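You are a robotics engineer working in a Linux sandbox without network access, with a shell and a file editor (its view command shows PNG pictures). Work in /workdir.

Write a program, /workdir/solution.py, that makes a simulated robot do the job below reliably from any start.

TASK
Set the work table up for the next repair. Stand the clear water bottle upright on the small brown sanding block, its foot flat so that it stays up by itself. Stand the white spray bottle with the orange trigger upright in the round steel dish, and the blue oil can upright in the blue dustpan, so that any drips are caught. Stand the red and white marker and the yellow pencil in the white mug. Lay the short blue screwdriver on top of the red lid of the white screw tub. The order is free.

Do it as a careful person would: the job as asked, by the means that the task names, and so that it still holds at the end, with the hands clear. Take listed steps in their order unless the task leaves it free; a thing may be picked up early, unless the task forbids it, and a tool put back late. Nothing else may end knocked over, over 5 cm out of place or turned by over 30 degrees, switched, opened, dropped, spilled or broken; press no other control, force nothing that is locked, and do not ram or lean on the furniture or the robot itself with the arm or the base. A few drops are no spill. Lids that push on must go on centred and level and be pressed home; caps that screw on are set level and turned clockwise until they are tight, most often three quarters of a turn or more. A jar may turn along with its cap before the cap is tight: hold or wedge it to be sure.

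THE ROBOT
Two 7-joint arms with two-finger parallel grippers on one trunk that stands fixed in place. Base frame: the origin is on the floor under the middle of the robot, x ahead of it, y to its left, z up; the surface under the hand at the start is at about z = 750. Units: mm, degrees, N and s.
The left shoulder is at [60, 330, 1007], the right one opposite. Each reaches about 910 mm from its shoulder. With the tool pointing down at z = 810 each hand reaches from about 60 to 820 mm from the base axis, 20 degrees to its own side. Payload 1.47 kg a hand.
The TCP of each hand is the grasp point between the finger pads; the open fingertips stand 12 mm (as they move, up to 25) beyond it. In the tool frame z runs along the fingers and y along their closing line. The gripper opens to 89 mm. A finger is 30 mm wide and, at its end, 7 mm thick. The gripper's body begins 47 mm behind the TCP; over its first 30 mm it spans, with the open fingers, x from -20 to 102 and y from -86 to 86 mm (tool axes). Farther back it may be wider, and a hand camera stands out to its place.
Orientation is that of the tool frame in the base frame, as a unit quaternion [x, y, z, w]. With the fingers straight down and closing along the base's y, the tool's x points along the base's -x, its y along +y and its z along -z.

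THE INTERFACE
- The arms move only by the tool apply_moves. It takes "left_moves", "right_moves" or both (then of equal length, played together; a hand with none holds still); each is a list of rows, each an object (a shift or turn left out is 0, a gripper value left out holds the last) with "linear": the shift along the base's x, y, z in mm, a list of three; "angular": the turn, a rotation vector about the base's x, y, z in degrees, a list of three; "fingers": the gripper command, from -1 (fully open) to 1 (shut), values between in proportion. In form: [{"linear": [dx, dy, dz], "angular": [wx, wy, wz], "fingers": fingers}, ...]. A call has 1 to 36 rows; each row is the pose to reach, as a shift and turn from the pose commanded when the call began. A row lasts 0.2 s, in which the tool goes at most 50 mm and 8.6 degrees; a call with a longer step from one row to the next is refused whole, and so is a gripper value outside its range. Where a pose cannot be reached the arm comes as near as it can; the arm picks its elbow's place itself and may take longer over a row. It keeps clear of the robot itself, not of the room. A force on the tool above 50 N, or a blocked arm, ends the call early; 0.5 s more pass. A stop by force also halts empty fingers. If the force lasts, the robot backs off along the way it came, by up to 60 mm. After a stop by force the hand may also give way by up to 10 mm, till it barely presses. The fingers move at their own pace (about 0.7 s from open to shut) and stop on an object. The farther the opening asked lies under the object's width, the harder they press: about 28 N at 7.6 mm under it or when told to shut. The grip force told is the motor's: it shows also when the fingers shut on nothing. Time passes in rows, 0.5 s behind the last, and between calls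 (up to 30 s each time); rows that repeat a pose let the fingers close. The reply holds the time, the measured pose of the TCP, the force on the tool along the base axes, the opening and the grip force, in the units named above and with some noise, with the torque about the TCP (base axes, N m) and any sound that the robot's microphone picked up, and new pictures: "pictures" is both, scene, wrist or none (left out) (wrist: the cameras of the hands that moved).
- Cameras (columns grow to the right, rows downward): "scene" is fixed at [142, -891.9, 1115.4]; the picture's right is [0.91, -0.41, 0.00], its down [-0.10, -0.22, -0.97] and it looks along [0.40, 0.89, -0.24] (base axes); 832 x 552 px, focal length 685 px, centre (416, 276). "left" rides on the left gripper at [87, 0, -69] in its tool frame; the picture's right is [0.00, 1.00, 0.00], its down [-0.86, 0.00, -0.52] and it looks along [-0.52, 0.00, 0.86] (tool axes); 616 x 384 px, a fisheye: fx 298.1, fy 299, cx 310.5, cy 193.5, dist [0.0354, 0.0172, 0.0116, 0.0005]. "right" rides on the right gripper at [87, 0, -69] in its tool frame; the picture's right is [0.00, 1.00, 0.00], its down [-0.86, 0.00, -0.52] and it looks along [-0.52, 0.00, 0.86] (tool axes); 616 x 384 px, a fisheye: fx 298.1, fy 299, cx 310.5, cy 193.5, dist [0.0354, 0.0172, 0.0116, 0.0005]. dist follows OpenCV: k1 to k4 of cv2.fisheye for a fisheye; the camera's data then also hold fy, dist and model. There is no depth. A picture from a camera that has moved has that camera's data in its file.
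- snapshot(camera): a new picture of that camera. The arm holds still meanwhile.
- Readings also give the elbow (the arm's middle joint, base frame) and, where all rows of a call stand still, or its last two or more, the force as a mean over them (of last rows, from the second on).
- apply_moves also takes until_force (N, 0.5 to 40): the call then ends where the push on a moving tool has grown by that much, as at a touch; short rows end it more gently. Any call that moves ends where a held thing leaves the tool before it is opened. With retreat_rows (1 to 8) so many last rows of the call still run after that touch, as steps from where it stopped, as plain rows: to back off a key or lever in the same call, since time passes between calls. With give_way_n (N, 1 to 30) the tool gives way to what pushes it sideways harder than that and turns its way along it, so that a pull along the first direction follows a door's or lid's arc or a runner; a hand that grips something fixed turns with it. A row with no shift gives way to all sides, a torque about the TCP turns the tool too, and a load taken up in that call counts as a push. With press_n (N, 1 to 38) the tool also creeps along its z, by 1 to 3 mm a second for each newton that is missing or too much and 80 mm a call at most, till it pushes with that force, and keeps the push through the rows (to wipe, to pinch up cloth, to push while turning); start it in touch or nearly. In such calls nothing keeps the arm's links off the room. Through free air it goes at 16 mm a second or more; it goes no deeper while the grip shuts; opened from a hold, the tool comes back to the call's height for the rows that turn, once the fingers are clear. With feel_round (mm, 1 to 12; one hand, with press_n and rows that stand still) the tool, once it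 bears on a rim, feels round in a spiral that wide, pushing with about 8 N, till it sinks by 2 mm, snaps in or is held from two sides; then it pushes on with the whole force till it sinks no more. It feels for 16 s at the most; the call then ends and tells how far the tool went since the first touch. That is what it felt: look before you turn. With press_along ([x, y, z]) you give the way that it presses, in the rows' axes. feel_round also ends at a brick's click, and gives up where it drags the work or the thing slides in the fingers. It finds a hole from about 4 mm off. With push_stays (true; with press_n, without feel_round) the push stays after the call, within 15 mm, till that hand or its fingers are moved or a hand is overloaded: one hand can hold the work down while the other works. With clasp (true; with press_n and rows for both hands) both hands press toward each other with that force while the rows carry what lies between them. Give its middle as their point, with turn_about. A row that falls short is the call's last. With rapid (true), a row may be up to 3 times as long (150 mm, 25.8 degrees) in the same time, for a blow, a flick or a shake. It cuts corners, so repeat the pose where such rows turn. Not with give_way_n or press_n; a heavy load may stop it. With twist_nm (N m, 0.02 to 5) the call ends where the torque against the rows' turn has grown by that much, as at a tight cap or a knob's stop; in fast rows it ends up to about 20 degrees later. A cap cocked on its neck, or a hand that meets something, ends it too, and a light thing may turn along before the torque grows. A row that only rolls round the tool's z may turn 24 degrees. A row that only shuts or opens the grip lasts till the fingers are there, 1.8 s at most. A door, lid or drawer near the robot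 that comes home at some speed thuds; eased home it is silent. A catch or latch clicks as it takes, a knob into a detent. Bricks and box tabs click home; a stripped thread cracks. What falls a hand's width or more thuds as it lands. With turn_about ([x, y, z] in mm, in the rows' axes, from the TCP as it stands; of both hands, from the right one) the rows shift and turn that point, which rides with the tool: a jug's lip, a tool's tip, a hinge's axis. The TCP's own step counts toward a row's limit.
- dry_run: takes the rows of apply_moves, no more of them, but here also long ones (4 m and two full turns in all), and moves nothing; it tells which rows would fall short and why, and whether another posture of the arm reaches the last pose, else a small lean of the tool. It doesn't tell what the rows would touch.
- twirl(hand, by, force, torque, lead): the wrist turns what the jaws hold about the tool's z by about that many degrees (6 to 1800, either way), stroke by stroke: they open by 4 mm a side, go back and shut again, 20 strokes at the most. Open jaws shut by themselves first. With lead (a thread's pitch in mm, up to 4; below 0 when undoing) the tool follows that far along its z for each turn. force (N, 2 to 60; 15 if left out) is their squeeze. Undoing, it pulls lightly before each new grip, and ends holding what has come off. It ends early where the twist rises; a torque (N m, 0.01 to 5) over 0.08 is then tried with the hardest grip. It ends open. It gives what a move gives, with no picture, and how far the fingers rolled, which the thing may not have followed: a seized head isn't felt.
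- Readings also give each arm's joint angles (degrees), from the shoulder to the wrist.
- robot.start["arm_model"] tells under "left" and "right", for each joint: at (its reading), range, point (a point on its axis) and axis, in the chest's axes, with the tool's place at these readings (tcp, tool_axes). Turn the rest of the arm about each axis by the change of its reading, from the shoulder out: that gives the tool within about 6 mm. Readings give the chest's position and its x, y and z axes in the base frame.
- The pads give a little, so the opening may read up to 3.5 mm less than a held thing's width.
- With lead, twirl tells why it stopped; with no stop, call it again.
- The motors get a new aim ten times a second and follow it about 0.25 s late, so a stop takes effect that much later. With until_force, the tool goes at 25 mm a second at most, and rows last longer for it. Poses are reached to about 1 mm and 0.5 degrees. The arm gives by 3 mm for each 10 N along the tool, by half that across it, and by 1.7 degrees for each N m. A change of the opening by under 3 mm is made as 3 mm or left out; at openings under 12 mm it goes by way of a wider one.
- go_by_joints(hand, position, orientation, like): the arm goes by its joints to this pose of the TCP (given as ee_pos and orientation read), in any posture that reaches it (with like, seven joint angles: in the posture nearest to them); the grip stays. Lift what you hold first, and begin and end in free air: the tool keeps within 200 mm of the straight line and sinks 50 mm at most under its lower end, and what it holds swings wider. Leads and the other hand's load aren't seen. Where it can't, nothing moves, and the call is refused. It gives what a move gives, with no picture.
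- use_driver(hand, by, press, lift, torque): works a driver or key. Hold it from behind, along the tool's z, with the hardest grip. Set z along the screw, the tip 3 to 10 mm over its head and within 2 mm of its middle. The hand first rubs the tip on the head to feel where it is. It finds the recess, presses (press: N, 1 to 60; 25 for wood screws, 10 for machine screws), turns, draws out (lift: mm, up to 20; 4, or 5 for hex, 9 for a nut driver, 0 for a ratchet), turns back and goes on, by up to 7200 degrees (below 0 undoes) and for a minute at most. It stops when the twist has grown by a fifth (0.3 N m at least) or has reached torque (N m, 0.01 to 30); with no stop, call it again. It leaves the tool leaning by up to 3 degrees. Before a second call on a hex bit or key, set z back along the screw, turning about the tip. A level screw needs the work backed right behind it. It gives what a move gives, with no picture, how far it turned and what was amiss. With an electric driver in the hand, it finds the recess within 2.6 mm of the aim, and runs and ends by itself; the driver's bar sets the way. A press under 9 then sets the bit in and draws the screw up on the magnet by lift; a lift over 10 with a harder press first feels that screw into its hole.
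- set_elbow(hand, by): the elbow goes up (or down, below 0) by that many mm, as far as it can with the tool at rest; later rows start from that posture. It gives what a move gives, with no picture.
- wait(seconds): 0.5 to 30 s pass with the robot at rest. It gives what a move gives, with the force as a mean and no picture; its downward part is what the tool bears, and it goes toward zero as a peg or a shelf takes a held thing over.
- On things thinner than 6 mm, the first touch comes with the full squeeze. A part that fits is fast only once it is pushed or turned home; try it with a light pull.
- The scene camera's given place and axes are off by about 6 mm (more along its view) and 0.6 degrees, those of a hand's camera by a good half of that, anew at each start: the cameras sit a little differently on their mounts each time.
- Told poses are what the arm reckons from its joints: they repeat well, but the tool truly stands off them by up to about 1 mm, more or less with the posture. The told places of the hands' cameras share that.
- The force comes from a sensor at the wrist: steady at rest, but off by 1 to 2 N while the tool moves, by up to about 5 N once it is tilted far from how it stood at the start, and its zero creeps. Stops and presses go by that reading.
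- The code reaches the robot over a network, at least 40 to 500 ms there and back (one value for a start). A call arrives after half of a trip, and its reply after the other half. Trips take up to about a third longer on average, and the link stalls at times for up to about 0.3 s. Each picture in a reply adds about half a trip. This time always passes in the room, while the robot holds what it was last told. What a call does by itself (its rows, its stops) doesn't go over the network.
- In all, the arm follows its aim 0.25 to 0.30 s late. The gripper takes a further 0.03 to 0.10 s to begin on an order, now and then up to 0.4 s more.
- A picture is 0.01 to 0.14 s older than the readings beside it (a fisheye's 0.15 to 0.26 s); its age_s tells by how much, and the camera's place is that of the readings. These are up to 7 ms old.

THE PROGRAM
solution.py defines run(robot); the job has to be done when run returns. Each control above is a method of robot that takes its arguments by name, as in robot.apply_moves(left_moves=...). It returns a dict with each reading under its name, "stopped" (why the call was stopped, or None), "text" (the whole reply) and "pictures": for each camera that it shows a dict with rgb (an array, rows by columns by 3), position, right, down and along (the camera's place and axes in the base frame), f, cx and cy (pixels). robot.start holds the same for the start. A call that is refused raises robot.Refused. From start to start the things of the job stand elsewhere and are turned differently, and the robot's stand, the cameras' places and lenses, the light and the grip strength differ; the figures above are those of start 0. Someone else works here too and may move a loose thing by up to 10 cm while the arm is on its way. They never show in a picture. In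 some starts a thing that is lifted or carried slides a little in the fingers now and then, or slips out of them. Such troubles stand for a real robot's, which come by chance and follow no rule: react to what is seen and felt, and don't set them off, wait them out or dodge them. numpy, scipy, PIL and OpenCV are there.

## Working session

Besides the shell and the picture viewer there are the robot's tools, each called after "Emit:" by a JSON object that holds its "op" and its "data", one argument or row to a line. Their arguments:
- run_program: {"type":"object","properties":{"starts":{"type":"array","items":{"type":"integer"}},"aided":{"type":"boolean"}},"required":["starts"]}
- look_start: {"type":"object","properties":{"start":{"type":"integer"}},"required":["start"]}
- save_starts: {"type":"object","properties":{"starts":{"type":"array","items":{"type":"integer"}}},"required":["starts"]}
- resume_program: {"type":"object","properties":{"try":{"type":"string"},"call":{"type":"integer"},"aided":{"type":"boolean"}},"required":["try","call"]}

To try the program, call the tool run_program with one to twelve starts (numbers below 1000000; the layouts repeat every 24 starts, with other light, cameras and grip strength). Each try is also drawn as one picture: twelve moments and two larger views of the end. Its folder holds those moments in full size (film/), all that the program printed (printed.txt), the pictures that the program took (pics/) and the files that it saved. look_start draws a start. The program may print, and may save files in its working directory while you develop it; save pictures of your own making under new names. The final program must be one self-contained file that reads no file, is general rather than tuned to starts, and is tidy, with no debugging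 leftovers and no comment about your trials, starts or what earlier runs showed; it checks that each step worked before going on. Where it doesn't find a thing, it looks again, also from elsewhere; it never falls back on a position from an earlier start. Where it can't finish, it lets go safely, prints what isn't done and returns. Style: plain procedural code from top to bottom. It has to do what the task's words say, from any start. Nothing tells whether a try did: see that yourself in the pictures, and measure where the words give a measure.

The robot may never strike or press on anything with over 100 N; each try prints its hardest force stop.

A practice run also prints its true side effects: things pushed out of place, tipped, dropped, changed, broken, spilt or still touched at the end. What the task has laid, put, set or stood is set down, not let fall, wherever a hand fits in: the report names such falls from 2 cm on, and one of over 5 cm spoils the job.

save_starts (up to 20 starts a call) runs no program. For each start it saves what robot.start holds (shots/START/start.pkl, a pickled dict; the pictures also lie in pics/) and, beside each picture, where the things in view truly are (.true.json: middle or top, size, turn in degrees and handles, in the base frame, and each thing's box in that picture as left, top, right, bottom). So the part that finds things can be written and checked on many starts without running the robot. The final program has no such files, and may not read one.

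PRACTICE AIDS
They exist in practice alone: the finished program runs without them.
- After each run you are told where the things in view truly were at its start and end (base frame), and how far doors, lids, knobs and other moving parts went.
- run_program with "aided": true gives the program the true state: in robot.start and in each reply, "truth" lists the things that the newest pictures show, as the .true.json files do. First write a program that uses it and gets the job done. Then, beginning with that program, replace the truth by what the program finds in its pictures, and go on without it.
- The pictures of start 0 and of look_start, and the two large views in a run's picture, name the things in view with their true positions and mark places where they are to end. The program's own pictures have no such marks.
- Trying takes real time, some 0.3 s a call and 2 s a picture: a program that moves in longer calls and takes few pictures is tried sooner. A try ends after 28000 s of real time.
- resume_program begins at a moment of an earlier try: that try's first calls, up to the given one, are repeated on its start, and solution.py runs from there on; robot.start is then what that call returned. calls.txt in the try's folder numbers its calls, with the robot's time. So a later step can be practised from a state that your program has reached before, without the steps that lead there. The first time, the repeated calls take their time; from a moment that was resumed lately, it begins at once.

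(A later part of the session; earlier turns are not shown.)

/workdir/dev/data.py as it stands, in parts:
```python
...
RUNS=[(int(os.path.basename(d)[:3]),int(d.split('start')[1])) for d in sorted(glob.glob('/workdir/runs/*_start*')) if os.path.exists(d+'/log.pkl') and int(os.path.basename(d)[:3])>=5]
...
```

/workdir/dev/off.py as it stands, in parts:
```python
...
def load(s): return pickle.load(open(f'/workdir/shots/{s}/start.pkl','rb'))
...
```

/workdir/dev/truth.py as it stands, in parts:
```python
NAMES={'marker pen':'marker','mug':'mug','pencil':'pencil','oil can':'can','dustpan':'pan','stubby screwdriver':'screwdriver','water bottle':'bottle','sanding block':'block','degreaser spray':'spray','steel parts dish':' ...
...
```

Emit:
{"op": "run_program", "data": {
  "starts": [100,101,102,103,104,105,106,107,108,109,110,111],
  "aided": true
}}

```text
start 100: the program ran to its end; ended at 581 s after 250 calls; force stops 0; side effects: none; picture: runs/009_start100/film.png
truly, at the start (base frame, mm): marker pen middle [298.0, 60.0, 759.0], turned 170.0 degrees; mug middle [568.0, 100.0, 797.0], turned 0.0 degrees; pencil middle [455.0, 202.0, 754.0], turned -90.0 degrees; oil can middle [628.0, 273.0, 843.0], turned 4.0 degrees; dustpan middle [610.0, -112.0, 782.0], turned -90.0 degrees; stubby screwdriver middle [365.0, 184.0, 765.0], turned -170.0 degrees; lid middle [710.0, 90.0, 816.0], turned -90.0 degrees; water bottle middle [350.0, -310.0, 856.0], turned -90.0 degrees; sanding block middle [310.0, -170.0, 765.0], turned -90.0 degrees; degreaser spray middle [466.0, 622.0, 885.0], turned -110.0 degrees; steel parts dish middle [336.0, 311.0, 771.0], turned 10.0 degrees; lid middle [350.0, -310.0, 960.0], turned -90.0 degrees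; base plate middle [556.0, 453.0, 839.0], turned 5.0 degrees; desk fan middle [647.0, 469.0, 841.0], turned 5.0 degrees
truly, at the end (base frame, mm): marker pen middle [540.0, 111.0, 821.0], turned -36.0 degrees; mug middle [568.0, 100.0, 797.0], turned 0.0 degrees; pencil middle [562.0, 80.0, 831.0], turned -93.0 degrees; oil can middle [610.0, -188.0, 847.0], turned 89.0 degrees; dustpan middle [610.0, -112.0, 782.0], turned -90.0 degrees; stubby screwdriver middle [719.0, 90.0, 836.0], turned 179.0 degrees; lid middle [710.0, 90.0, 816.0], turned -90.0 degrees; water bottle middle [308.0, -168.0, 886.0], turned -66.0 degrees; sanding block middle [310.0, -170.0, 765.0], turned -90.0 degrees; degreaser spray middle [337.0, 312.0, 899.0], turned -145.0 degrees; steel parts dish middle [336.0, 311.0, 771.0], turned 10.0 degrees; degreaser spray trigger middle [367.0, 333.0, 989.0], turned to -0.0 degrees (shut 0.0, open 20.0); lid middle [308.0, -168.0, 990.0], turned -66.0 degrees; base plate middle [556.0, 453.0, 839.0], turned 5.0 degrees; desk fan middle [647.0, 469.0, 841.0], turned 5.0 degrees
truly, parts that move: speed dial turns from 0 (shut) to 120 (open) degrees: 0 at the start, 0 to 0 on the way, 0 at the end; tilt joint turns from 0 (shut) to 45 (open) degrees: 13.6 at the start, 13.6 to 13.6 on the way, 13.6 at the end; degreaser spray trigger turns from 0 (shut) to 20 (open) degrees: -0 at the start, -0 to -0 on the way, -0 at the end; fan head turns from -40 (shut) to 40 (open) degrees: 30.7 at the start, 30.7 to 30.7 on the way, 30.7 at the end
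[29 44s] survey ([], '')
[29 44s] plan screwdriver right 9
[56 117s] plan marker right 8
[85 176s] update marker 0.11>0.51 54.0 35
[85 176s] relay pencil left 11
[110 233s] plan pencil right 14
[137 295s] touch pencil True [ 0.3 -0.6  7. ]
[143 305s] update pencil 0.16>0.76 60.0 183
[143 305s] relay can left 4
[163 382s] touch can True [0.1 0.5 4.3]
[167 387s] plan can left 3
[187 450s] touch can True [ 0.  -0.1  5.2]
[193 459s] plan spray left 2
[219 520s] plan bottle right 1
Done: all six things were seen in their places.
real 1490 s, cpu 234, in calls 770

start 101: the program ran to its end; ended at 576 s after 267 calls; force stops 0; side effects: none; picture: runs/009_start101/film.png
truly, at the start (base frame, mm): marker pen middle [487.0, -185.0, 759.0], turned -89.0 degrees; mug middle [596.0, -64.0, 797.0], turned -114.0 degrees; pencil middle [438.0, 57.0, 754.0], turned 78.0 degrees; oil can middle [637.0, 184.0, 843.0], turned -7.0 degrees; dustpan middle [674.0, -344.0, 782.0], turned 101.0 degrees; stubby screwdriver middle [377.0, 76.0, 765.0], turned 96.0 degrees; lid middle [760.0, -10.0, 816.0], turned -90.0 degrees; water bottle middle [400.0, -410.0, 856.0], turned -90.0 degrees; sanding block middle [360.0, -270.0, 765.0], turned -90.0 degrees; degreaser spray middle [394.0, 443.0, 885.0], turned -111.0 degrees; steel parts dish middle [400.0, 267.0, 771.0], turned -179.0 degrees; lid middle [400.0, -410.0, 960.0], turned -90.0 degrees; base plate middle [606.0, 353.0, 839.0], turned 5.0 degrees
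truly, at the end (base frame, mm): marker pen middle [605.0, -66.0, 823.0], turned 102.0 degrees; mug middle [596.0, -64.0, 797.0], turned -114.0 degrees; pencil middle [592.0, -32.0, 828.0], turned -32.0 degrees; oil can middle [670.0, -270.0, 847.0], turned -100.0 degrees; dustpan middle [674.0, -344.0, 782.0], turned 101.0 degrees; stubby screwdriver middle [768.0, -8.0, 836.0], turned -161.0 degrees; lid middle [760.0, -10.0, 816.0], turned -90.0 degrees; water bottle middle [360.0, -269.0, 886.0], turned -71.0 degrees; sanding block middle [360.0, -270.0, 765.0], turned -90.0 degrees; degreaser spray middle [403.0, 269.0, 899.0], turned -147.0 degrees; steel parts dish middle [400.0, 267.0, 771.0], turned -179.0 degrees; lid middle [360.0, -269.0, 990.0], turned -71.0 degrees; degreaser spray trigger middle [434.0, 289.0, 989.0], turned to -0.0 degrees (shut 0.0, open 20.0); base plate middle [606.0, 353.0, 839.0], turned 5.0 degrees; desk fan middle [697.0, 369.0, 841.0], turned 5.0 degrees
truly, parts that move: degreaser spray trigger turns from 0 (shut) to 20 (open) degrees: -0 at the start, -0 to -0 on the way, -0 at the end; tilt joint turns from 0 (shut) to 45 (open) degrees: 13.6 at the start, 13.6 to 13.6 on the way, 13.6 at the end; speed dial turns from 0 (shut) to 120 (open) degrees: 0 at the start, 0 to 0 on the way, 0 at the end
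[29 41s] survey ([], '')
[29 41s] plan screwdriver right 5
[57 114s] plan marker right 10
[80 160s] touch marker True [0.5 0.1 6.5]
[86 168s] update marker 0.27>0.70 72.0 32
[86 168s] plan pencil right 12
[99 193s] STOPPED stopped in row 9 (right hand): the held thing left the tool; the commanded pose is now the measured one
Trouble: the right arm stopped: stopped in row 9 (right hand): the held thing left the tool; the commanded pose is now the measured one.
[103 200s] update pencil 0.45>0.86 87.0 50
[103 200s] plan pencil right 12
[125 248s] touch pencil True [-0.5  0.8 -4.1]
[158 297s] search pencil 0.75
[158 297s] relay can left 4
[181 374s] plan can right 1
[205 454s] touch can True [ 0.3 -0.   3.1]
[211 464s] plan spray left 1
[238 522s] plan bottle right 1
Done: all six things were seen in their places.
real 1488 s, cpu 229, in calls 758

start 102: the program ran to its end; ended at 500 s after 232 calls; force stops 0; side effects: none; picture: runs/009_start102/film.png
truly, at the start (base frame, mm): marker pen middle [512.0, -80.0, 759.0], turned 83.0 degrees; mug middle [642.0, -64.0, 797.0], turned -45.0 degrees; pencil middle [450.0, 35.0, 754.0], turned 175.0 degrees; oil can middle [671.0, 155.0, 843.0], turned 30.0 degrees; dustpan middle [687.0, -300.0, 782.0], turned -5.0 degrees; stubby screwdriver middle [404.0, -31.0, 765.0], turned -148.0 degrees; lid middle [810.0, -10.0, 816.0], turned -90.0 degrees; water bottle middle [450.0, -410.0, 856.0], turned -90.0 degrees; sanding block middle [410.0, -270.0, 765.0], turned -90.0 degrees; degreaser spray middle [532.0, 385.0, 885.0], turned -22.0 degrees; steel parts dish middle [455.0, 198.0, 771.0], turned -174.0 degrees; lid middle [450.0, -410.0, 960.0], turned -90.0 degrees; degreaser spray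 trigger middle [498.0, 398.0, 975.0], turned to -0.0 degrees (shut 0.0, open 20.0)
truly, at the end (base frame, mm): marker pen middle [620.0, -67.0, 822.0], turned 65.0 degrees; mug middle [642.0, -64.0, 797.0], turned -45.0 degrees; pencil middle [614.0, -36.0, 829.0], turned 160.0 degrees; oil can middle [763.0, -315.0, 847.0], turned 157.0 degrees; dustpan middle [687.0, -300.0, 782.0], turned -5.0 degrees; stubby screwdriver middle [820.0, -12.0, 836.0], turned 160.0 degrees; lid middle [810.0, -10.0, 816.0], turned -90.0 degrees; water bottle middle [411.0, -270.0, 886.0], turned -65.0 degrees; sanding block middle [410.0, -270.0, 765.0], turned -90.0 degrees; degreaser spray middle [454.0, 199.0, 899.0], turned -38.0 degrees; steel parts dish middle [455.0, 198.0, 771.0], turned -174.0 degrees; lid middle [411.0, -270.0, 990.0], turned -65.0 degrees; degreaser spray trigger middle [425.0, 221.0, 989.0], turned to -0.0 degrees (shut 0.0, open 20.0); base plate middle [656.0, 353.0, 839.0], turned 5.0 degrees
truly, parts that move: degreaser spray trigger turns from 0 (shut) to 20 (open) degrees: -0 at the start, -0 to -0 on the way, -0 at the end; tilt joint turns from 0 (shut) to 45 (open) degrees: 13.6 at the start, 13.6 to 13.6 on the way, 13.6 at the end; speed dial turns from 0 (shut) to 120 (open) degrees: 0 at the start, 0 to 0 on the way, 0 at the end
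[29 37s] survey ([], '')
[29 37s] plan screwdriver left 7
[57 108s] plan marker right 8
[88 166s] update marker 0.15>0.70 68.0 33
[88 166s] plan pencil right 14
[113 216s] touch pencil True [0.1 1.  7.6]
[119 224s] update pencil 0.00>0.57 46.0 50
[119 224s] relay can left 5
[145 307s] plan can right 2
[175 395s] plan spray left 1
[203 452s] plan bottle right 1
Done: all six things were seen in their places.
real 1295 s, cpu 199, in calls 641

start 103: the program ran to its end; ended at 364 s after 174 calls; force stops 0; side effects: none; picture: runs/009_start103/film.png
truly, at the start (base frame, mm): marker pen middle [476.0, -135.0, 759.0], turned 65.0 degrees; mug middle [618.0, 50.0, 797.0], turned 0.0 degrees; pencil middle [376.0, 65.0, 754.0], turned -158.0 degrees; oil can middle [644.0, 195.0, 843.0], turned 159.0 degrees; dustpan middle [660.0, -162.0, 782.0], turned -90.0 degrees; stubby screwdriver middle [417.0, 150.0, 765.0], turned 0.0 degrees; lid middle [760.0, 40.0, 816.0], turned -90.0 degrees; water bottle middle [400.0, -360.0, 856.0], turned -90.0 degrees; sanding block middle [360.0, -220.0, 765.0], turned -90.0 degrees; degreaser spray middle [502.0, 453.0, 885.0], turned 13.0 degrees; steel parts dish middle [405.0, 258.0, 771.0], turned 176.0 degrees; degreaser spray trigger middle [466.0, 445.0, 975.0], turned to -0.0 degrees (shut 0.0, open 20.0); lid middle [400.0, -360.0, 960.0], turned -90.0 degrees; screw middle [593.0, 461.0, 900.0], turned 5.0 degrees; base plate middle [606.0, 403.0, 839.0], turned 5.0 degrees; desk fan middle [697.0, 419.0, 841.0], turned 5.0 degrees
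truly, at the end (base frame, mm): marker pen middle [590.0, 36.0, 822.0], turned -128.0 degrees; mug middle [618.0, 50.0, 797.0], turned 0.0 degrees; pencil middle [594.0, 70.0, 830.0], turned 133.0 degrees; oil can middle [661.0, -239.0, 847.0], turned 90.0 degrees; dustpan middle [660.0, -162.0, 782.0], turned -90.0 degrees; stubby screwdriver middle [417.0, 150.0, 765.0], turned 0.0 degrees; lid middle [760.0, 40.0, 816.0], turned -90.0 degrees; water bottle middle [358.0, -220.0, 886.0], turned -57.0 degrees; sanding block middle [360.0, -220.0, 765.0], turned -90.0 degrees; degreaser spray middle [404.0, 257.0, 899.0], turned -18.0 degrees; steel parts dish middle [405.0, 258.0, 771.0], turned 176.0 degrees; degreaser spray trigger middle [369.0, 269.0, 989.0], turned to -0.0 degrees (shut 0.0, open 20.0); lid middle [358.0, -220.0, 990.0], turned -57.0 degrees; base plate middle [606.0, 403.0, 839.0], turned 5.0 degrees; desk fan middle [697.0, 419.0, 841.0], turned 5.0 degrees
truly, parts that move: degreaser spray trigger turns from 0 (shut) to 20 (open) degrees: -0 at the start, -0 to -0 on the way, -0 at the end; speed dial turns from 0 (shut) to 120 (open) degrees: 0 at the start, 0 to 0 on the way, 0 at the end; tilt joint turns from 0 (shut) to 45 (open) degrees: 13.6 at the start, 13.6 to 13.6 on the way, 13.6 at the end
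[29 36s] survey ([], '')
[29 36s] no plan screwdriver
[29 36s] plan marker left 18
[57 112s] update marker 0.38>0.74 34.0 27
[57 112s] plan pencil left 21
[81 159s] touch pencil True [ 0.7 -0.1  6.9]
[87 167s] update pencil 0.00>0.59 56.0 185
[87 167s] plan can right 5
[117 238s] plan spray left 1
[145 294s] plan bottle right 1
[171 337s] no plan screwdriver
[171 337s] no plan screwdriver
[171 337s] no plan screwdriver
[171 337s] no plan screwdriver
Not done: the screwdriver is not known to be at the tub.
real 1131 s, cpu 173, in calls 496

start 104: the program ran to its end; ended at 537 s after 259 calls; force stops 0; side effects: none; picture: runs/009_start104/film.png
truly, at the start (base frame, mm): marker pen middle [443.0, -132.0, 759.0], turned -8.0 degrees; mug middle [643.0, 95.0, 797.0], turned 88.0 degrees; pencil middle [366.0, 11.0, 754.0], turned 169.0 degrees; oil can middle [650.0, 213.0, 843.0], turned -3.0 degrees; dustpan middle [660.0, -162.0, 782.0], turned -90.0 degrees; stubby screwdriver middle [340.0, 98.0, 765.0], turned -174.0 degrees; lid middle [760.0, 40.0, 816.0], turned -90.0 degrees; water bottle middle [400.0, -360.0, 856.0], turned -90.0 degrees; sanding block middle [360.0, -220.0, 765.0], turned -90.0 degrees; degreaser spray middle [426.0, 558.0, 885.0], turned 129.0 degrees; steel parts dish middle [420.0, 286.0, 771.0], turned 177.0 degrees; lid middle [400.0, -360.0, 960.0], turned -90.0 degrees; degreaser spray trigger middle [449.0, 530.0, 975.0], turned to -0.0 degrees (shut 0.0, open 20.0)
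truly, at the end (base frame, mm): marker pen middle [631.0, 63.0, 822.0], turned 52.0 degrees; mug middle [643.0, 95.0, 797.0], turned 88.0 degrees; pencil middle [626.0, 88.0, 828.0], turned -15.0 degrees; oil can middle [653.0, -183.0, 846.0], turned -72.0 degrees; dustpan middle [660.0, -162.0, 782.0], turned -90.0 degrees; stubby screwdriver middle [768.0, 39.0, 836.0], turned 175.0 degrees; lid middle [761.0, 40.0, 816.0], turned -90.0 degrees; water bottle middle [361.0, -220.0, 886.0], turned -58.0 degrees; sanding block middle [360.0, -220.0, 765.0], turned -90.0 degrees; degreaser spray middle [422.0, 286.0, 899.0], turned 90.0 degrees; steel parts dish middle [420.0, 286.0, 771.0], turned 177.0 degrees; degreaser spray trigger middle [422.0, 250.0, 989.0], turned to -0.0 degrees (shut 0.0, open 20.0); lid middle [361.0, -220.0, 990.0], turned -58.0 degrees; base plate middle [606.0, 403.0, 839.0], turned 5.0 degrees; desk fan middle [697.0, 419.0, 841.0], turned 5.0 degrees
truly, parts that move: degreaser spray trigger turns from 0 (shut) to 20 (open) degrees: -0 at the start, -0 to -0 on the way, -0 at the end; speed dial turns from 0 (shut) to 120 (open) degrees: 0 at the start, 0 to 0 on the way, 0 at the end; tilt joint turns from 0 (shut) to 45 (open) degrees: 13.6 at the start, 13.6 to 13.6 on the way, 13.6 at the end
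[29 40s] survey ([], '')
[29 40s] plan screwdriver right 5
[56 106s] plan marker left 17
[87 162s] update marker 0.36>0.63 27.0 38
[87 162s] plan pencil right 12
[119 227s] update marker 0.32>0.64 54.0 15
[147 267s] search pencil 0.63
[147 267s] relay can left 4
[170 342s] plan can right 1
[199 426s] plan spray left 1
[227 484s] plan bottle right 1
Done: all six things were seen in their places.
real 1360 s, cpu 221, in calls 708

start 105: the program ran to its end; ended at 530 s after 226 calls; force stops 0; side effects: none; picture: runs/009_start105/film.png
truly, at the start (base frame, mm): marker pen middle [400.0, -46.0, 759.0], turned 25.0 degrees; mug middle [668.0, 50.0, 797.0], turned 0.0 degrees; pencil middle [552.0, 101.0, 754.0], turned -77.0 degrees; oil can middle [710.0, 194.0, 843.0], turned -173.0 degrees; dustpan middle [710.0, -162.0, 782.0], turned -90.0 degrees; stubby screwdriver middle [384.0, 111.0, 765.0], turned -54.0 degrees; lid middle [810.0, 40.0, 816.0], turned -90.0 degrees; water bottle middle [450.0, -360.0, 856.0], turned -90.0 degrees; sanding block middle [410.0, -220.0, 765.0], turned -90.0 degrees; degreaser spray middle [522.0, 521.0, 885.0], turned 114.0 degrees; steel parts dish middle [425.0, 321.0, 771.0], turned -61.0 degrees; lid middle [450.0, -360.0, 960.0], turned -90.0 degrees; degreaser spray trigger middle [537.0, 487.0, 975.0], turned to -0.0 degrees (shut 0.0, open 20.0)
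truly, at the end (base frame, mm): marker pen middle [637.0, 38.0, 823.0], turned -117.0 degrees; mug middle [668.0, 50.0, 797.0], turned 0.0 degrees; pencil middle [642.0, 66.0, 828.0], turned -55.0 degrees; oil can middle [719.0, -237.0, 847.0], turned 108.0 degrees; dustpan middle [710.0, -162.0, 782.0], turned -90.0 degrees; stubby screwdriver middle [805.0, 46.0, 836.0], turned -51.0 degrees; lid middle [810.0, 40.0, 816.0], turned -90.0 degrees; water bottle middle [407.0, -221.0, 886.0], turned -72.0 degrees; sanding block middle [410.0, -220.0, 765.0], turned -90.0 degrees; degreaser spray middle [425.0, 319.0, 899.0], turned 86.0 degrees; steel parts dish middle [425.0, 321.0, 771.0], turned -61.0 degrees; degreaser spray trigger middle [423.0, 282.0, 989.0], turned to -0.0 degrees (shut 0.0, open 20.0); lid middle [407.0, -221.0, 990.0], turned -72.0 degrees; base plate middle [656.0, 403.0, 839.0], turned 5.0 degrees
truly, parts that move: degreaser spray trigger turns from 0 (shut) to 20 (open) degrees: -0 at the start, -0 to -0 on the way, -0 at the end; tilt joint turns from 0 (shut) to 45 (open) degrees: 13.6 at the start, 13.6 to 13.6 on the way, 13.6 at the end; speed dial turns from 0 (shut) to 120 (open) degrees: 0 at the start, 0 to 0 on the way, 0 at the end
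[29 48s] survey ([], '')
[29 48s] plan screwdriver left 15
[57 126s] plan marker left 8
[85 186s] update marker 0.34>0.70 35.0 25
[85 186s] plan pencil left 21
[108 244s] touch pencil True [ 0.3 -0.6 -3.4]
[140 300s] search pencil 0.66
[140 300s] plan can right 4
[168 397s] plan spray left 1
[197 468s] plan bottle right 0
Done: all six things were seen in their places.
real 1297 s, cpu 168, in calls 691

start 106: the program ran to its end; ended at 527 s after 227 calls; force stops 0; side effects: none; picture: runs/009_start106/film.png
truly, at the start (base frame, mm): marker pen middle [479.0, -201.0, 759.0], turned -77.0 degrees; mug middle [668.0, 0.0, 797.0], turned 0.0 degrees; pencil middle [448.0, -26.0, 754.0], turned -102.0 degrees; oil can middle [638.0, 129.0, 843.0], turned 160.0 degrees; dustpan middle [665.0, -276.0, 782.0], turned 92.0 degrees; stubby screwdriver middle [372.0, 73.0, 765.0], turned 105.0 degrees; lid middle [810.0, -10.0, 816.0], turned -90.0 degrees; water bottle middle [450.0, -410.0, 856.0], turned -90.0 degrees; sanding block middle [410.0, -270.0, 765.0], turned -90.0 degrees; degreaser spray middle [411.0, 444.0, 885.0], turned 121.0 degrees; steel parts dish middle [423.0, 239.0, 771.0], turned 107.0 degrees; degreaser spray trigger middle [430.0, 412.0, 975.0], turned to -0.0 degrees (shut 0.0, open 20.0); lid middle [450.0, -410.0, 960.0], turned -90.0 degrees
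truly, at the end (base frame, mm): marker pen middle [636.0, 10.0, 822.0], turned -32.0 degrees; mug middle [668.0, 0.0, 797.0], turned 0.0 degrees; pencil middle [633.0, -12.0, 829.0], turned -165.0 degrees; oil can middle [667.0, -248.0, 846.0], turned 93.0 degrees; dustpan middle [665.0, -276.0, 782.0], turned 92.0 degrees; stubby screwdriver middle [819.0, -8.0, 836.0], turned -165.0 degrees; lid middle [811.0, -10.0, 816.0], turned -90.0 degrees; water bottle middle [410.0, -273.0, 886.0], turned -73.0 degrees; sanding block middle [410.0, -270.0, 765.0], turned -90.0 degrees; degreaser spray middle [426.0, 237.0, 899.0], turned 85.0 degrees; steel parts dish middle [423.0, 239.0, 771.0], turned 107.0 degrees; lid middle [410.0, -273.0, 990.0], turned -73.0 degrees; degreaser spray trigger middle [422.0, 201.0, 989.0], turned to -0.0 degrees (shut 0.0, open 20.0); base plate middle [656.0, 353.0, 839.0], turned 5.0 degrees
truly, parts that move: degreaser spray trigger turns from 0 (shut) to 20 (open) degrees: -0 at the start, -0 to -0 on the way, -0 at the end; tilt joint turns from 0 (shut) to 45 (open) degrees: 13.6 at the start, 13.6 to 13.6 on the way, 13.6 at the end; speed dial turns from 0 (shut) to 120 (open) degrees: 0 at the start, 0 to 0 on the way, 0 at the end
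[29 48s] survey ([], '')
[29 48s] plan screwdriver right 5
[56 126s] plan marker right 8
[85 190s] update marker 0.19>0.58 33.0 40
[85 190s] plan pencil left 11
[111 253s] touch pencil True [ 0.  -0.6  5.3]
[142 305s] search pencil 0.70
[142 305s] plan can right 2
[169 398s] plan spray left 1
[197 467s] plan bottle right 1
Done: all six things were seen in their places.
real 1302 s, cpu 173, in calls 679

start 107: the program ran to its end; ended at 607 s after 265 calls; force stops 0; side effects: none; picture: runs/009_start107/film.png
truly, at the start (base frame, mm): marker pen middle [403.0, 30.0, 759.0], turned 6.0 degrees; mug middle [618.0, 100.0, 797.0], turned 0.0 degrees; pencil middle [502.0, 62.0, 754.0], turned -94.0 degrees; oil can middle [662.0, 228.0, 843.0], turned 9.0 degrees; dustpan middle [639.0, -210.0, 782.0], turned -171.0 degrees; stubby screwdriver middle [386.0, 138.0, 765.0], turned 168.0 degrees; lid middle [760.0, 90.0, 816.0], turned -90.0 degrees; water bottle middle [400.0, -310.0, 856.0], turned -90.0 degrees; sanding block middle [360.0, -170.0, 765.0], turned -90.0 degrees; degreaser spray middle [461.0, 549.0, 885.0], turned 136.0 degrees; steel parts dish middle [452.0, 329.0, 771.0], turned 161.0 degrees; lid middle [400.0, -310.0, 960.0], turned -90.0 degrees; degreaser spray trigger middle [487.0, 524.0, 975.0], turned to -0.0 degrees (shut 0.0, open 20.0); base plate middle [606.0, 453.0, 839.0], turned 5.0 degrees; desk fan middle [697.0, 469.0, 841.0], turned 5.0 degrees
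truly, at the end (base frame, mm): marker pen middle [584.0, 106.0, 823.0], turned -23.0 degrees; mug middle [618.0, 100.0, 797.0], turned 0.0 degrees; pencil middle [594.0, 80.0, 830.0], turned -132.0 degrees; oil can middle [579.0, -193.0, 847.0], turned -63.0 degrees; dustpan middle [639.0, -210.0, 782.0], turned -171.0 degrees; stubby screwdriver middle [768.0, 94.0, 836.0], turned -149.0 degrees; lid middle [761.0, 90.0, 816.0], turned -90.0 degrees; water bottle middle [359.0, -170.0, 886.0], turned -72.0 degrees; sanding block middle [360.0, -170.0, 765.0], turned -90.0 degrees; degreaser spray middle [451.0, 330.0, 899.0], turned 109.0 degrees; steel parts dish middle [452.0, 329.0, 771.0], turned 161.0 degrees; degreaser spray trigger middle [462.0, 295.0, 989.0], turned to -0.0 degrees (shut 0.0, open 20.0); lid middle [359.0, -170.0, 990.0], turned -72.0 degrees; base plate middle [606.0, 453.0, 839.0], turned 5.0 degrees; desk fan middle [697.0, 469.0, 841.0], turned 5.0 degrees
truly, parts that move: degreaser spray trigger turns from 0 (shut) to 20 (open) degrees: -0 at the start, -0 to -0 on the way, -0 at the end; speed dial turns from 0 (shut) to 120 (open) degrees: 0 at the start, 0 to 0 on the way, 0 at the end; tilt joint turns from 0 (shut) to 45 (open) degrees: 13.6 at the start, 13.6 to 13.6 on the way, 13.6 at the end
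[29 45s] survey ([], '')
[29 45s] plan screwdriver right 5
[57 123s] plan marker left 9
[67 143s]   ~moved marker pen [403.  30. 759.] -> [391. 125. 759.] tilt 179 yaw 8.0
[69 147s] update marker 0.00>0.84 134.0 97
Trouble: the marker has been moved.
[70 152s] plan marker right 9
[100 214s] update marker 0.15>0.54 66.0 35
[100 214s] plan pencil left 17
[126 274s] touch pencil True [-0.2  0.   5.8]
[157 320s] search pencil 0.74
[157 320s] relay can left 5
[179 401s] plan can right 1
[207 486s] plan spray left 1
[235 548s] plan bottle right 1
Done: all six things were seen in their places.
real 1517 s, cpu 232, in calls 791

start 108: the program ran to its end; ended at 532 s after 228 calls; force stops 0; side effects: none; picture: runs/009_start108/film.png
truly, at the start (base frame, mm): marker pen middle [640.0, -116.0, 759.0], turned -15.0 degrees; mug middle [595.0, -4.0, 797.0], turned -27.0 degrees; pencil middle [374.0, -16.0, 754.0], turned 0.0 degrees; oil can middle [687.0, 161.0, 843.0], turned -163.0 degrees; dustpan middle [634.0, -313.0, 782.0], turned -7.0 degrees; stubby screwdriver middle [328.0, 92.0, 765.0], turned 56.0 degrees; lid middle [760.0, -10.0, 816.0], turned -90.0 degrees; water bottle middle [400.0, -410.0, 856.0], turned -90.0 degrees; sanding block middle [360.0, -270.0, 765.0], turned -90.0 degrees; degreaser spray middle [516.0, 468.0, 885.0], turned -82.0 degrees; steel parts dish middle [424.0, 278.0, 771.0], turned 159.0 degrees; lid middle [400.0, -410.0, 960.0], turned -90.0 degrees; degreaser spray trigger middle [511.0, 505.0, 975.0], turned to -0.0 degrees (shut 0.0, open 20.0); base plate middle [606.0, 353.0, 839.0], turned 5.0 degrees; desk fan middle [697.0, 369.0, 841.0], turned 5.0 degrees
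truly, at the end (base frame, mm): marker pen middle [564.0, -4.0, 822.0], turned 33.0 degrees; mug middle [595.0, -4.0, 797.0], turned -27.0 degrees; pencil middle [581.0, 24.0, 828.0], turned -77.0 degrees; oil can middle [708.0, -331.0, 847.0], turned 155.0 degrees; dustpan middle [634.0, -313.0, 782.0], turned -7.0 degrees; stubby screwdriver middle [765.0, -17.0, 836.0], turned 125.0 degrees; lid middle [760.0, -10.0, 816.0], turned -90.0 degrees; water bottle middle [358.0, -272.0, 886.0], turned -68.0 degrees; sanding block middle [360.0, -270.0, 765.0], turned -90.0 degrees; degreaser spray middle [426.0, 278.0, 899.0], turned -107.0 degrees; steel parts dish middle [424.0, 278.0, 771.0], turned 159.0 degrees; degreaser spray trigger middle [436.0, 314.0, 989.0], turned to -0.0 degrees (shut 0.0, open 20.0); lid middle [358.0, -272.0, 990.0], turned -68.0 degrees; base plate middle [606.0, 353.0, 839.0], turned 5.0 degrees; desk fan middle [697.0, 369.0, 841.0], turned 5.0 degrees
truly, parts that move: degreaser spray trigger turns from 0 (shut) to 20 (open) degrees: -0 at the start, -0 to -0 on the way, -0 at the end; speed dial turns from 0 (shut) to 120 (open) degrees: 0 at the start, 0 to 0 on the way, 0 at the end; tilt joint turns from 0 (shut) to 45 (open) degrees: 13.6 at the start, 13.6 to 13.6 on the way, 13.6 at the end; fan head turns from -40 (shut) to 40 (open) degrees: 30.7 at the start, 30.7 to 30.7 on the way, 30.7 at the end
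[29 42s] survey ([], '')
[29 42s] plan screwdriver left 5
[57 113s] relay marker right 9
[82 167s] plan marker left 8
[112 236s] update marker 0.13>0.63 62.0 33
[112 236s] plan pencil left 17
[142 306s] update pencil 0.02>0.66 54.0 37
[142 306s] no plan pencil
[142 306s] plan can right 3
[171 393s] plan spray left 1
[199 454s] plan bottle right 1
[225 501s] no plan pencil
[225 501s] no plan pencil
[225 501s] no plan pencil
[225 501s] no plan pencil
Not done: the pencil is not known to be at the mug.
real 1355 s, cpu 217, in calls 675

start 109: the program ran to its end; ended at 571 s after 249 calls; force stops 0; side effects: none; picture: runs/009_start109/film.png
truly, at the start (base frame, mm): marker pen middle [484.0, -99.0, 759.0], turned 29.0 degrees; mug middle [515.0, 19.0, 797.0], turned 19.0 degrees; pencil middle [319.0, -167.0, 754.0], turned -166.0 degrees; oil can middle [580.0, 130.0, 843.0], turned 0.0 degrees; dustpan middle [618.0, -344.0, 782.0], turned 7.0 degrees; stubby screwdriver middle [273.0, -12.0, 765.0], turned -103.0 degrees; lid middle [710.0, -10.0, 816.0], turned -90.0 degrees; water bottle middle [350.0, -410.0, 856.0], turned -90.0 degrees; sanding block middle [310.0, -270.0, 765.0], turned -90.0 degrees; degreaser spray middle [403.0, 488.0, 885.0], turned 57.0 degrees; steel parts dish middle [334.0, 233.0, 771.0], turned -50.0 degrees; lid middle [350.0, -410.0, 960.0], turned -90.0 degrees; degreaser spray trigger middle [383.0, 457.0, 975.0], turned to -0.0 degrees (shut 0.0, open 20.0); base plate middle [556.0, 353.0, 839.0], turned 5.0 degrees; desk fan middle [647.0, 369.0, 841.0], turned 5.0 degrees
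truly, at the end (base frame, mm): marker pen middle [480.0, 5.0, 823.0], turned 31.0 degrees; mug middle [515.0, 19.0, 797.0], turned 19.0 degrees; pencil middle [490.0, -4.0, 828.0], turned 48.0 degrees; oil can middle [645.0, -317.0, 847.0], turned -46.0 degrees; dustpan middle [618.0, -344.0, 782.0], turned 7.0 degrees; stubby screwdriver middle [719.0, -7.0, 836.0], turned -163.0 degrees; lid middle [710.0, -10.0, 816.0], turned -90.0 degrees; water bottle middle [310.0, -268.0, 886.0], turned -57.0 degrees; sanding block middle [310.0, -270.0, 765.0], turned -90.0 degrees; degreaser spray middle [334.0, 231.0, 899.0], turned 18.0 degrees; steel parts dish middle [334.0, 233.0, 771.0], turned -50.0 degrees; lid middle [310.0, -268.0, 990.0], turned -57.0 degrees; degreaser spray trigger middle [299.0, 220.0, 989.0], turned to -0.0 degrees (shut 0.0, open 20.0); base plate middle [556.0, 353.0, 839.0], turned 5.0 degrees; desk fan middle [647.0, 369.0, 841.0], turned 5.0 degrees
truly, parts that move: degreaser spray trigger turns from 0 (shut) to 20 (open) degrees: -0 at the start, -0 to -0 on the way, -0 at the end; tilt joint turns from 0 (shut) to 45 (open) degrees: 13.6 at the start, 13.6 to 13.6 on the way, 13.6 at the end; speed dial turns from 0 (shut) to 120 (open) degrees: 0 at the start, 0 to 0 on the way, 0 at the end
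[29 46s] survey (['spray 4/-0'], '')
[29 46s] plan screwdriver left 4
[57 124s] plan marker left 8
[86 183s] update marker 0.21>0.62 63.0 34
[86 183s] plan pencil left 20
[109 234s] touch pencil True [ 0.7 -0.1  4.8]
[140 283s] search pencil 0.69
[140 283s] relay can left 2
[162 362s] plan can right 2
[192 449s] plan spray left 1
[219 511s] plan bottle right 1
Done: all six things were seen in their places.
real 1404 s, cpu 201, in calls 760

start 110: the program ran to its end; ended at 540 s after 247 calls; force stops 0; side effects: none; picture: runs/009_start110/film.png
truly, at the start (base frame, mm): marker pen middle [414.0, 1.0, 759.0], turned -100.0 degrees; mug middle [536.0, 63.0, 797.0], turned -179.0 degrees; pencil middle [391.0, -101.0, 754.0], turned -177.0 degrees; oil can middle [630.0, 180.0, 843.0], turned 0.0 degrees; dustpan middle [651.0, -218.0, 782.0], turned 91.0 degrees; stubby screwdriver middle [344.0, 129.0, 765.0], turned 8.0 degrees; lid middle [760.0, 40.0, 816.0], turned -90.0 degrees; water bottle middle [400.0, -360.0, 856.0], turned -90.0 degrees; sanding block middle [360.0, -220.0, 765.0], turned -90.0 degrees; degreaser spray middle [546.0, 610.0, 885.0], turned -149.0 degrees; steel parts dish middle [407.0, 267.0, 771.0], turned 70.0 degrees; lid middle [400.0, -360.0, 960.0], turned -90.0 degrees; base plate middle [606.0, 403.0, 839.0], turned 5.0 degrees; desk fan middle [697.0, 419.0, 841.0], turned 5.0 degrees; degreaser spray trigger middle [578.0, 629.0, 975.0], turned to -0.0 degrees (shut 0.0, open 20.0)
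truly, at the end (base frame, mm): marker pen middle [548.0, 54.0, 819.0], turned -122.0 degrees; mug middle [536.0, 63.0, 797.0], turned -179.0 degrees; pencil middle [554.0, 48.0, 841.0], turned -161.0 degrees; oil can middle [661.0, -191.0, 846.0], turned 108.0 degrees; dustpan middle [651.0, -218.0, 782.0], turned 91.0 degrees; stubby screwdriver middle [753.0, 39.0, 836.0], turned 16.0 degrees; lid middle [761.0, 40.0, 816.0], turned -90.0 degrees; water bottle middle [361.0, -221.0, 886.0], turned -57.0 degrees; sanding block middle [360.0, -220.0, 765.0], turned -90.0 degrees; degreaser spray middle [407.0, 267.0, 899.0], turned 166.0 degrees; steel parts dish middle [407.0, 267.0, 771.0], turned 70.0 degrees; degreaser spray trigger middle [443.0, 258.0, 989.0], turned to -0.0 degrees (shut 0.0, open 20.0); lid middle [361.0, -221.0, 990.0], turned -57.0 degrees; base plate middle [606.0, 403.0, 839.0], turned 5.0 degrees; desk fan middle [697.0, 419.0, 841.0], turned 5.0 degrees
truly, parts that move: degreaser spray trigger turns from 0 (shut) to 20 (open) degrees: -0 at the start, -0 to -0 on the way, -0 at the end; speed dial turns from 0 (shut) to 120 (open) degrees: 0 at the start, 0 to 0 on the way, 0 at the end; tilt joint turns from 0 (shut) to 45 (open) degrees: 13.6 at the start, 13.6 to 13.6 on the way, 13.6 at the end
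[29 38s] survey (['spray 4/-2'], '')
[29 38s] plan screwdriver right 5
[56 105s] plan marker left 9
[81 154s] touch marker True [ 0.1 -0.3  3.3]
[87 162s] update marker 0.30>0.69 37.0 25
[87 162s] plan pencil left 23
[109 209s] touch pencil True [0.3 0.2 7.9]
[115 222s] relay can left 4
[138 297s] plan can left 3
[164 370s] plan spray left 2
[191 438s] plan bottle right 1
[220 486s] inspect: unseen marker 0.23 65
[245 519s] search marker 0.68
Done: all six things were seen in their places.
real 1444 s, cpu 245, in calls 718

start 111: the program ran to its end; ended at 492 s after 254 calls; force stops 0; side effects: none; picture: runs/009_start111/film.png
truly, at the start (base frame, mm): marker pen middle [427.0, -83.0, 759.0], turned 71.0 degrees; mug middle [668.0, 50.0, 797.0], turned 0.0 degrees; pencil middle [436.0, 33.0, 754.0], turned 0.0 degrees; oil can middle [668.0, 163.0, 843.0], turned 177.0 degrees; dustpan middle [710.0, -162.0, 782.0], turned -90.0 degrees; stubby screwdriver middle [511.0, 75.0, 765.0], turned -176.0 degrees; lid middle [810.0, 40.0, 816.0], turned -90.0 degrees; water bottle middle [450.0, -360.0, 856.0], turned -90.0 degrees; sanding block middle [410.0, -220.0, 765.0], turned -90.0 degrees; degreaser spray middle [529.0, 471.0, 885.0], turned 135.0 degrees; steel parts dish middle [454.0, 211.0, 771.0], turned -23.0 degrees; lid middle [450.0, -360.0, 960.0], turned -90.0 degrees; degreaser spray trigger middle [555.0, 445.0, 975.0], turned to -0.0 degrees (shut 0.0, open 20.0)
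truly, at the end (base frame, mm): marker pen middle [648.0, 32.0, 821.0], turned 74.0 degrees; mug middle [668.0, 50.0, 797.0], turned 0.0 degrees; pencil middle [636.0, 36.0, 828.0], turned 70.0 degrees; oil can middle [719.0, -237.0, 847.0], turned 107.0 degrees; dustpan middle [710.0, -162.0, 782.0], turned -90.0 degrees; stubby screwdriver middle [817.0, 41.0, 836.0], turned -167.0 degrees; lid middle [810.0, 40.0, 816.0], turned -90.0 degrees; water bottle middle [410.0, -221.0, 886.0], turned -67.0 degrees; sanding block middle [410.0, -220.0, 765.0], turned -90.0 degrees; degreaser spray middle [453.0, 202.0, 899.0], turned 106.0 degrees; steel parts dish middle [454.0, 211.0, 771.0], turned -23.0 degrees; lid middle [410.0, -221.0, 990.0], turned -67.0 degrees; degreaser spray trigger middle [464.0, 167.0, 989.0], turned to -0.0 degrees (shut 0.0, open 20.0); base plate middle [656.0, 403.0, 839.0], turned 5.0 degrees
truly, parts that move: degreaser spray trigger turns from 0 (shut) to 20 (open) degrees: -0 at the start, -0 to -0 on the way, -0 at the end; tilt joint turns from 0 (shut) to 45 (open) degrees: 13.6 at the start, 13.6 to 13.6 on the way, 13.6 at the end; speed dial turns from 0 (shut) to 120 (open) degrees: 0 at the start, 0 to 0 on the way, 0 at the end
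[29 39s] survey ([], '')
[29 39s] plan screwdriver right 20
[57 110s] plan marker left 9
[75 138s] STOPPED stopped (left hand): the held thing left the tool; the commanded pose is now the measured one
[75 138s]   ~slid marker pen [35. -1. 51.] -> [-32.   7. 140.] [425. -53. 759.] tilt 144 open 0.0
Trouble: the left arm stopped: stopped (left hand): the held thing left the tool; the commanded pose is now the measured one.
[79 146s] update marker 0.15>0.83 134.0 131
[79 146s] plan marker left 10
[102 196s] touch marker True [-0.2 -0.2  4.9]
[108 203s] update marker 0.20>0.67 31.0 39
[108 203s] plan pencil right 17
[134 250s] touch pencil True [-0.5 -0.1  3.3]
[167 294s] search pencil 0.65
[167 294s] plan can right 2
[195 384s] plan spray left 1
[213 418s]   ~slid degreaser spray [  0.   1. 120.] -> [  2.   0. 129.] [453. 211. 940.] tilt 1 open 24.0
[215 427s] slide spray 12 0.66 [-3.  9. -5.]
[218 436s] touch spray True [-0.8 -0.5  3.5]
[221 436s]   ~moved degreaser spray [454. 205. 900.] -> [453. 202. 899.] tilt 0 yaw 106.0
[224 444s] plan bottle right 0
Done: all six things were seen in their places.
real 1271 s, cpu 187, in calls 659
```

```bash
cd /workdir/dev && export OMP_NUM_THREADS=1; cat > slips.py <<'E'
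from data import *
for r,s in RUNS:
    if len(sys.argv)>1 and r<int(sys.argv[1]): continue
    st,L=pickle.load(open(glob.glob(f'/workdir/runs/{r:03d}_start{s}')[0]+'/log.pkl','rb'))
    for i,e in enumerate(L):
        if e.get('stopped') and 'left the tool' in e['stopped'] and e['held']:
            h,n,g=e['held'];j=i
            while L[j-1]['held']: j-=1
            def tr(k):
                for x in L[k:]:
                    t=[t for t in x.get('truth',[]) if NAMES.get(t['name'])==n]
                    if t: return t[0]['centre']
            print(r,s,n,e['call'],'grip at',L[j-1][h+'_ee_pos'],'t=%.1f'%L[j-1]['clock'],'| before',L[i-1][h+'_ee_pos'],'t=%.1f'%L[i-1]['clock'],'| stop',e[h+'_ee_pos'],'t=%.1f'%e['clock'],'aim',np.round(e['args'].get('position',0)),'| lies',tr(i),tr(i+3))
E
python slips.py
```

```text
Traceback (most recent call last):
  File "/workdir/dev/slips.py", line 13, in <module>
    print(r,s,n,e['call'],'grip at',L[j-1][h+'_ee_pos'],'t=%.1f'%L[j-1]['clock'],'| before',L[i-1][h+'_ee_pos'],'t=%.1f'%L[i-1]['clock'],'| stop',e[h+'_ee_pos'],'t=%.1f'%e['clock'],'aim',np.round(e['args'].get('position',0)),'| lies',tr(i),tr(i+3))
                                                                                            ~~~~~~^^^^^^^^^^^^^
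KeyError: 'left_ee_pos'
```

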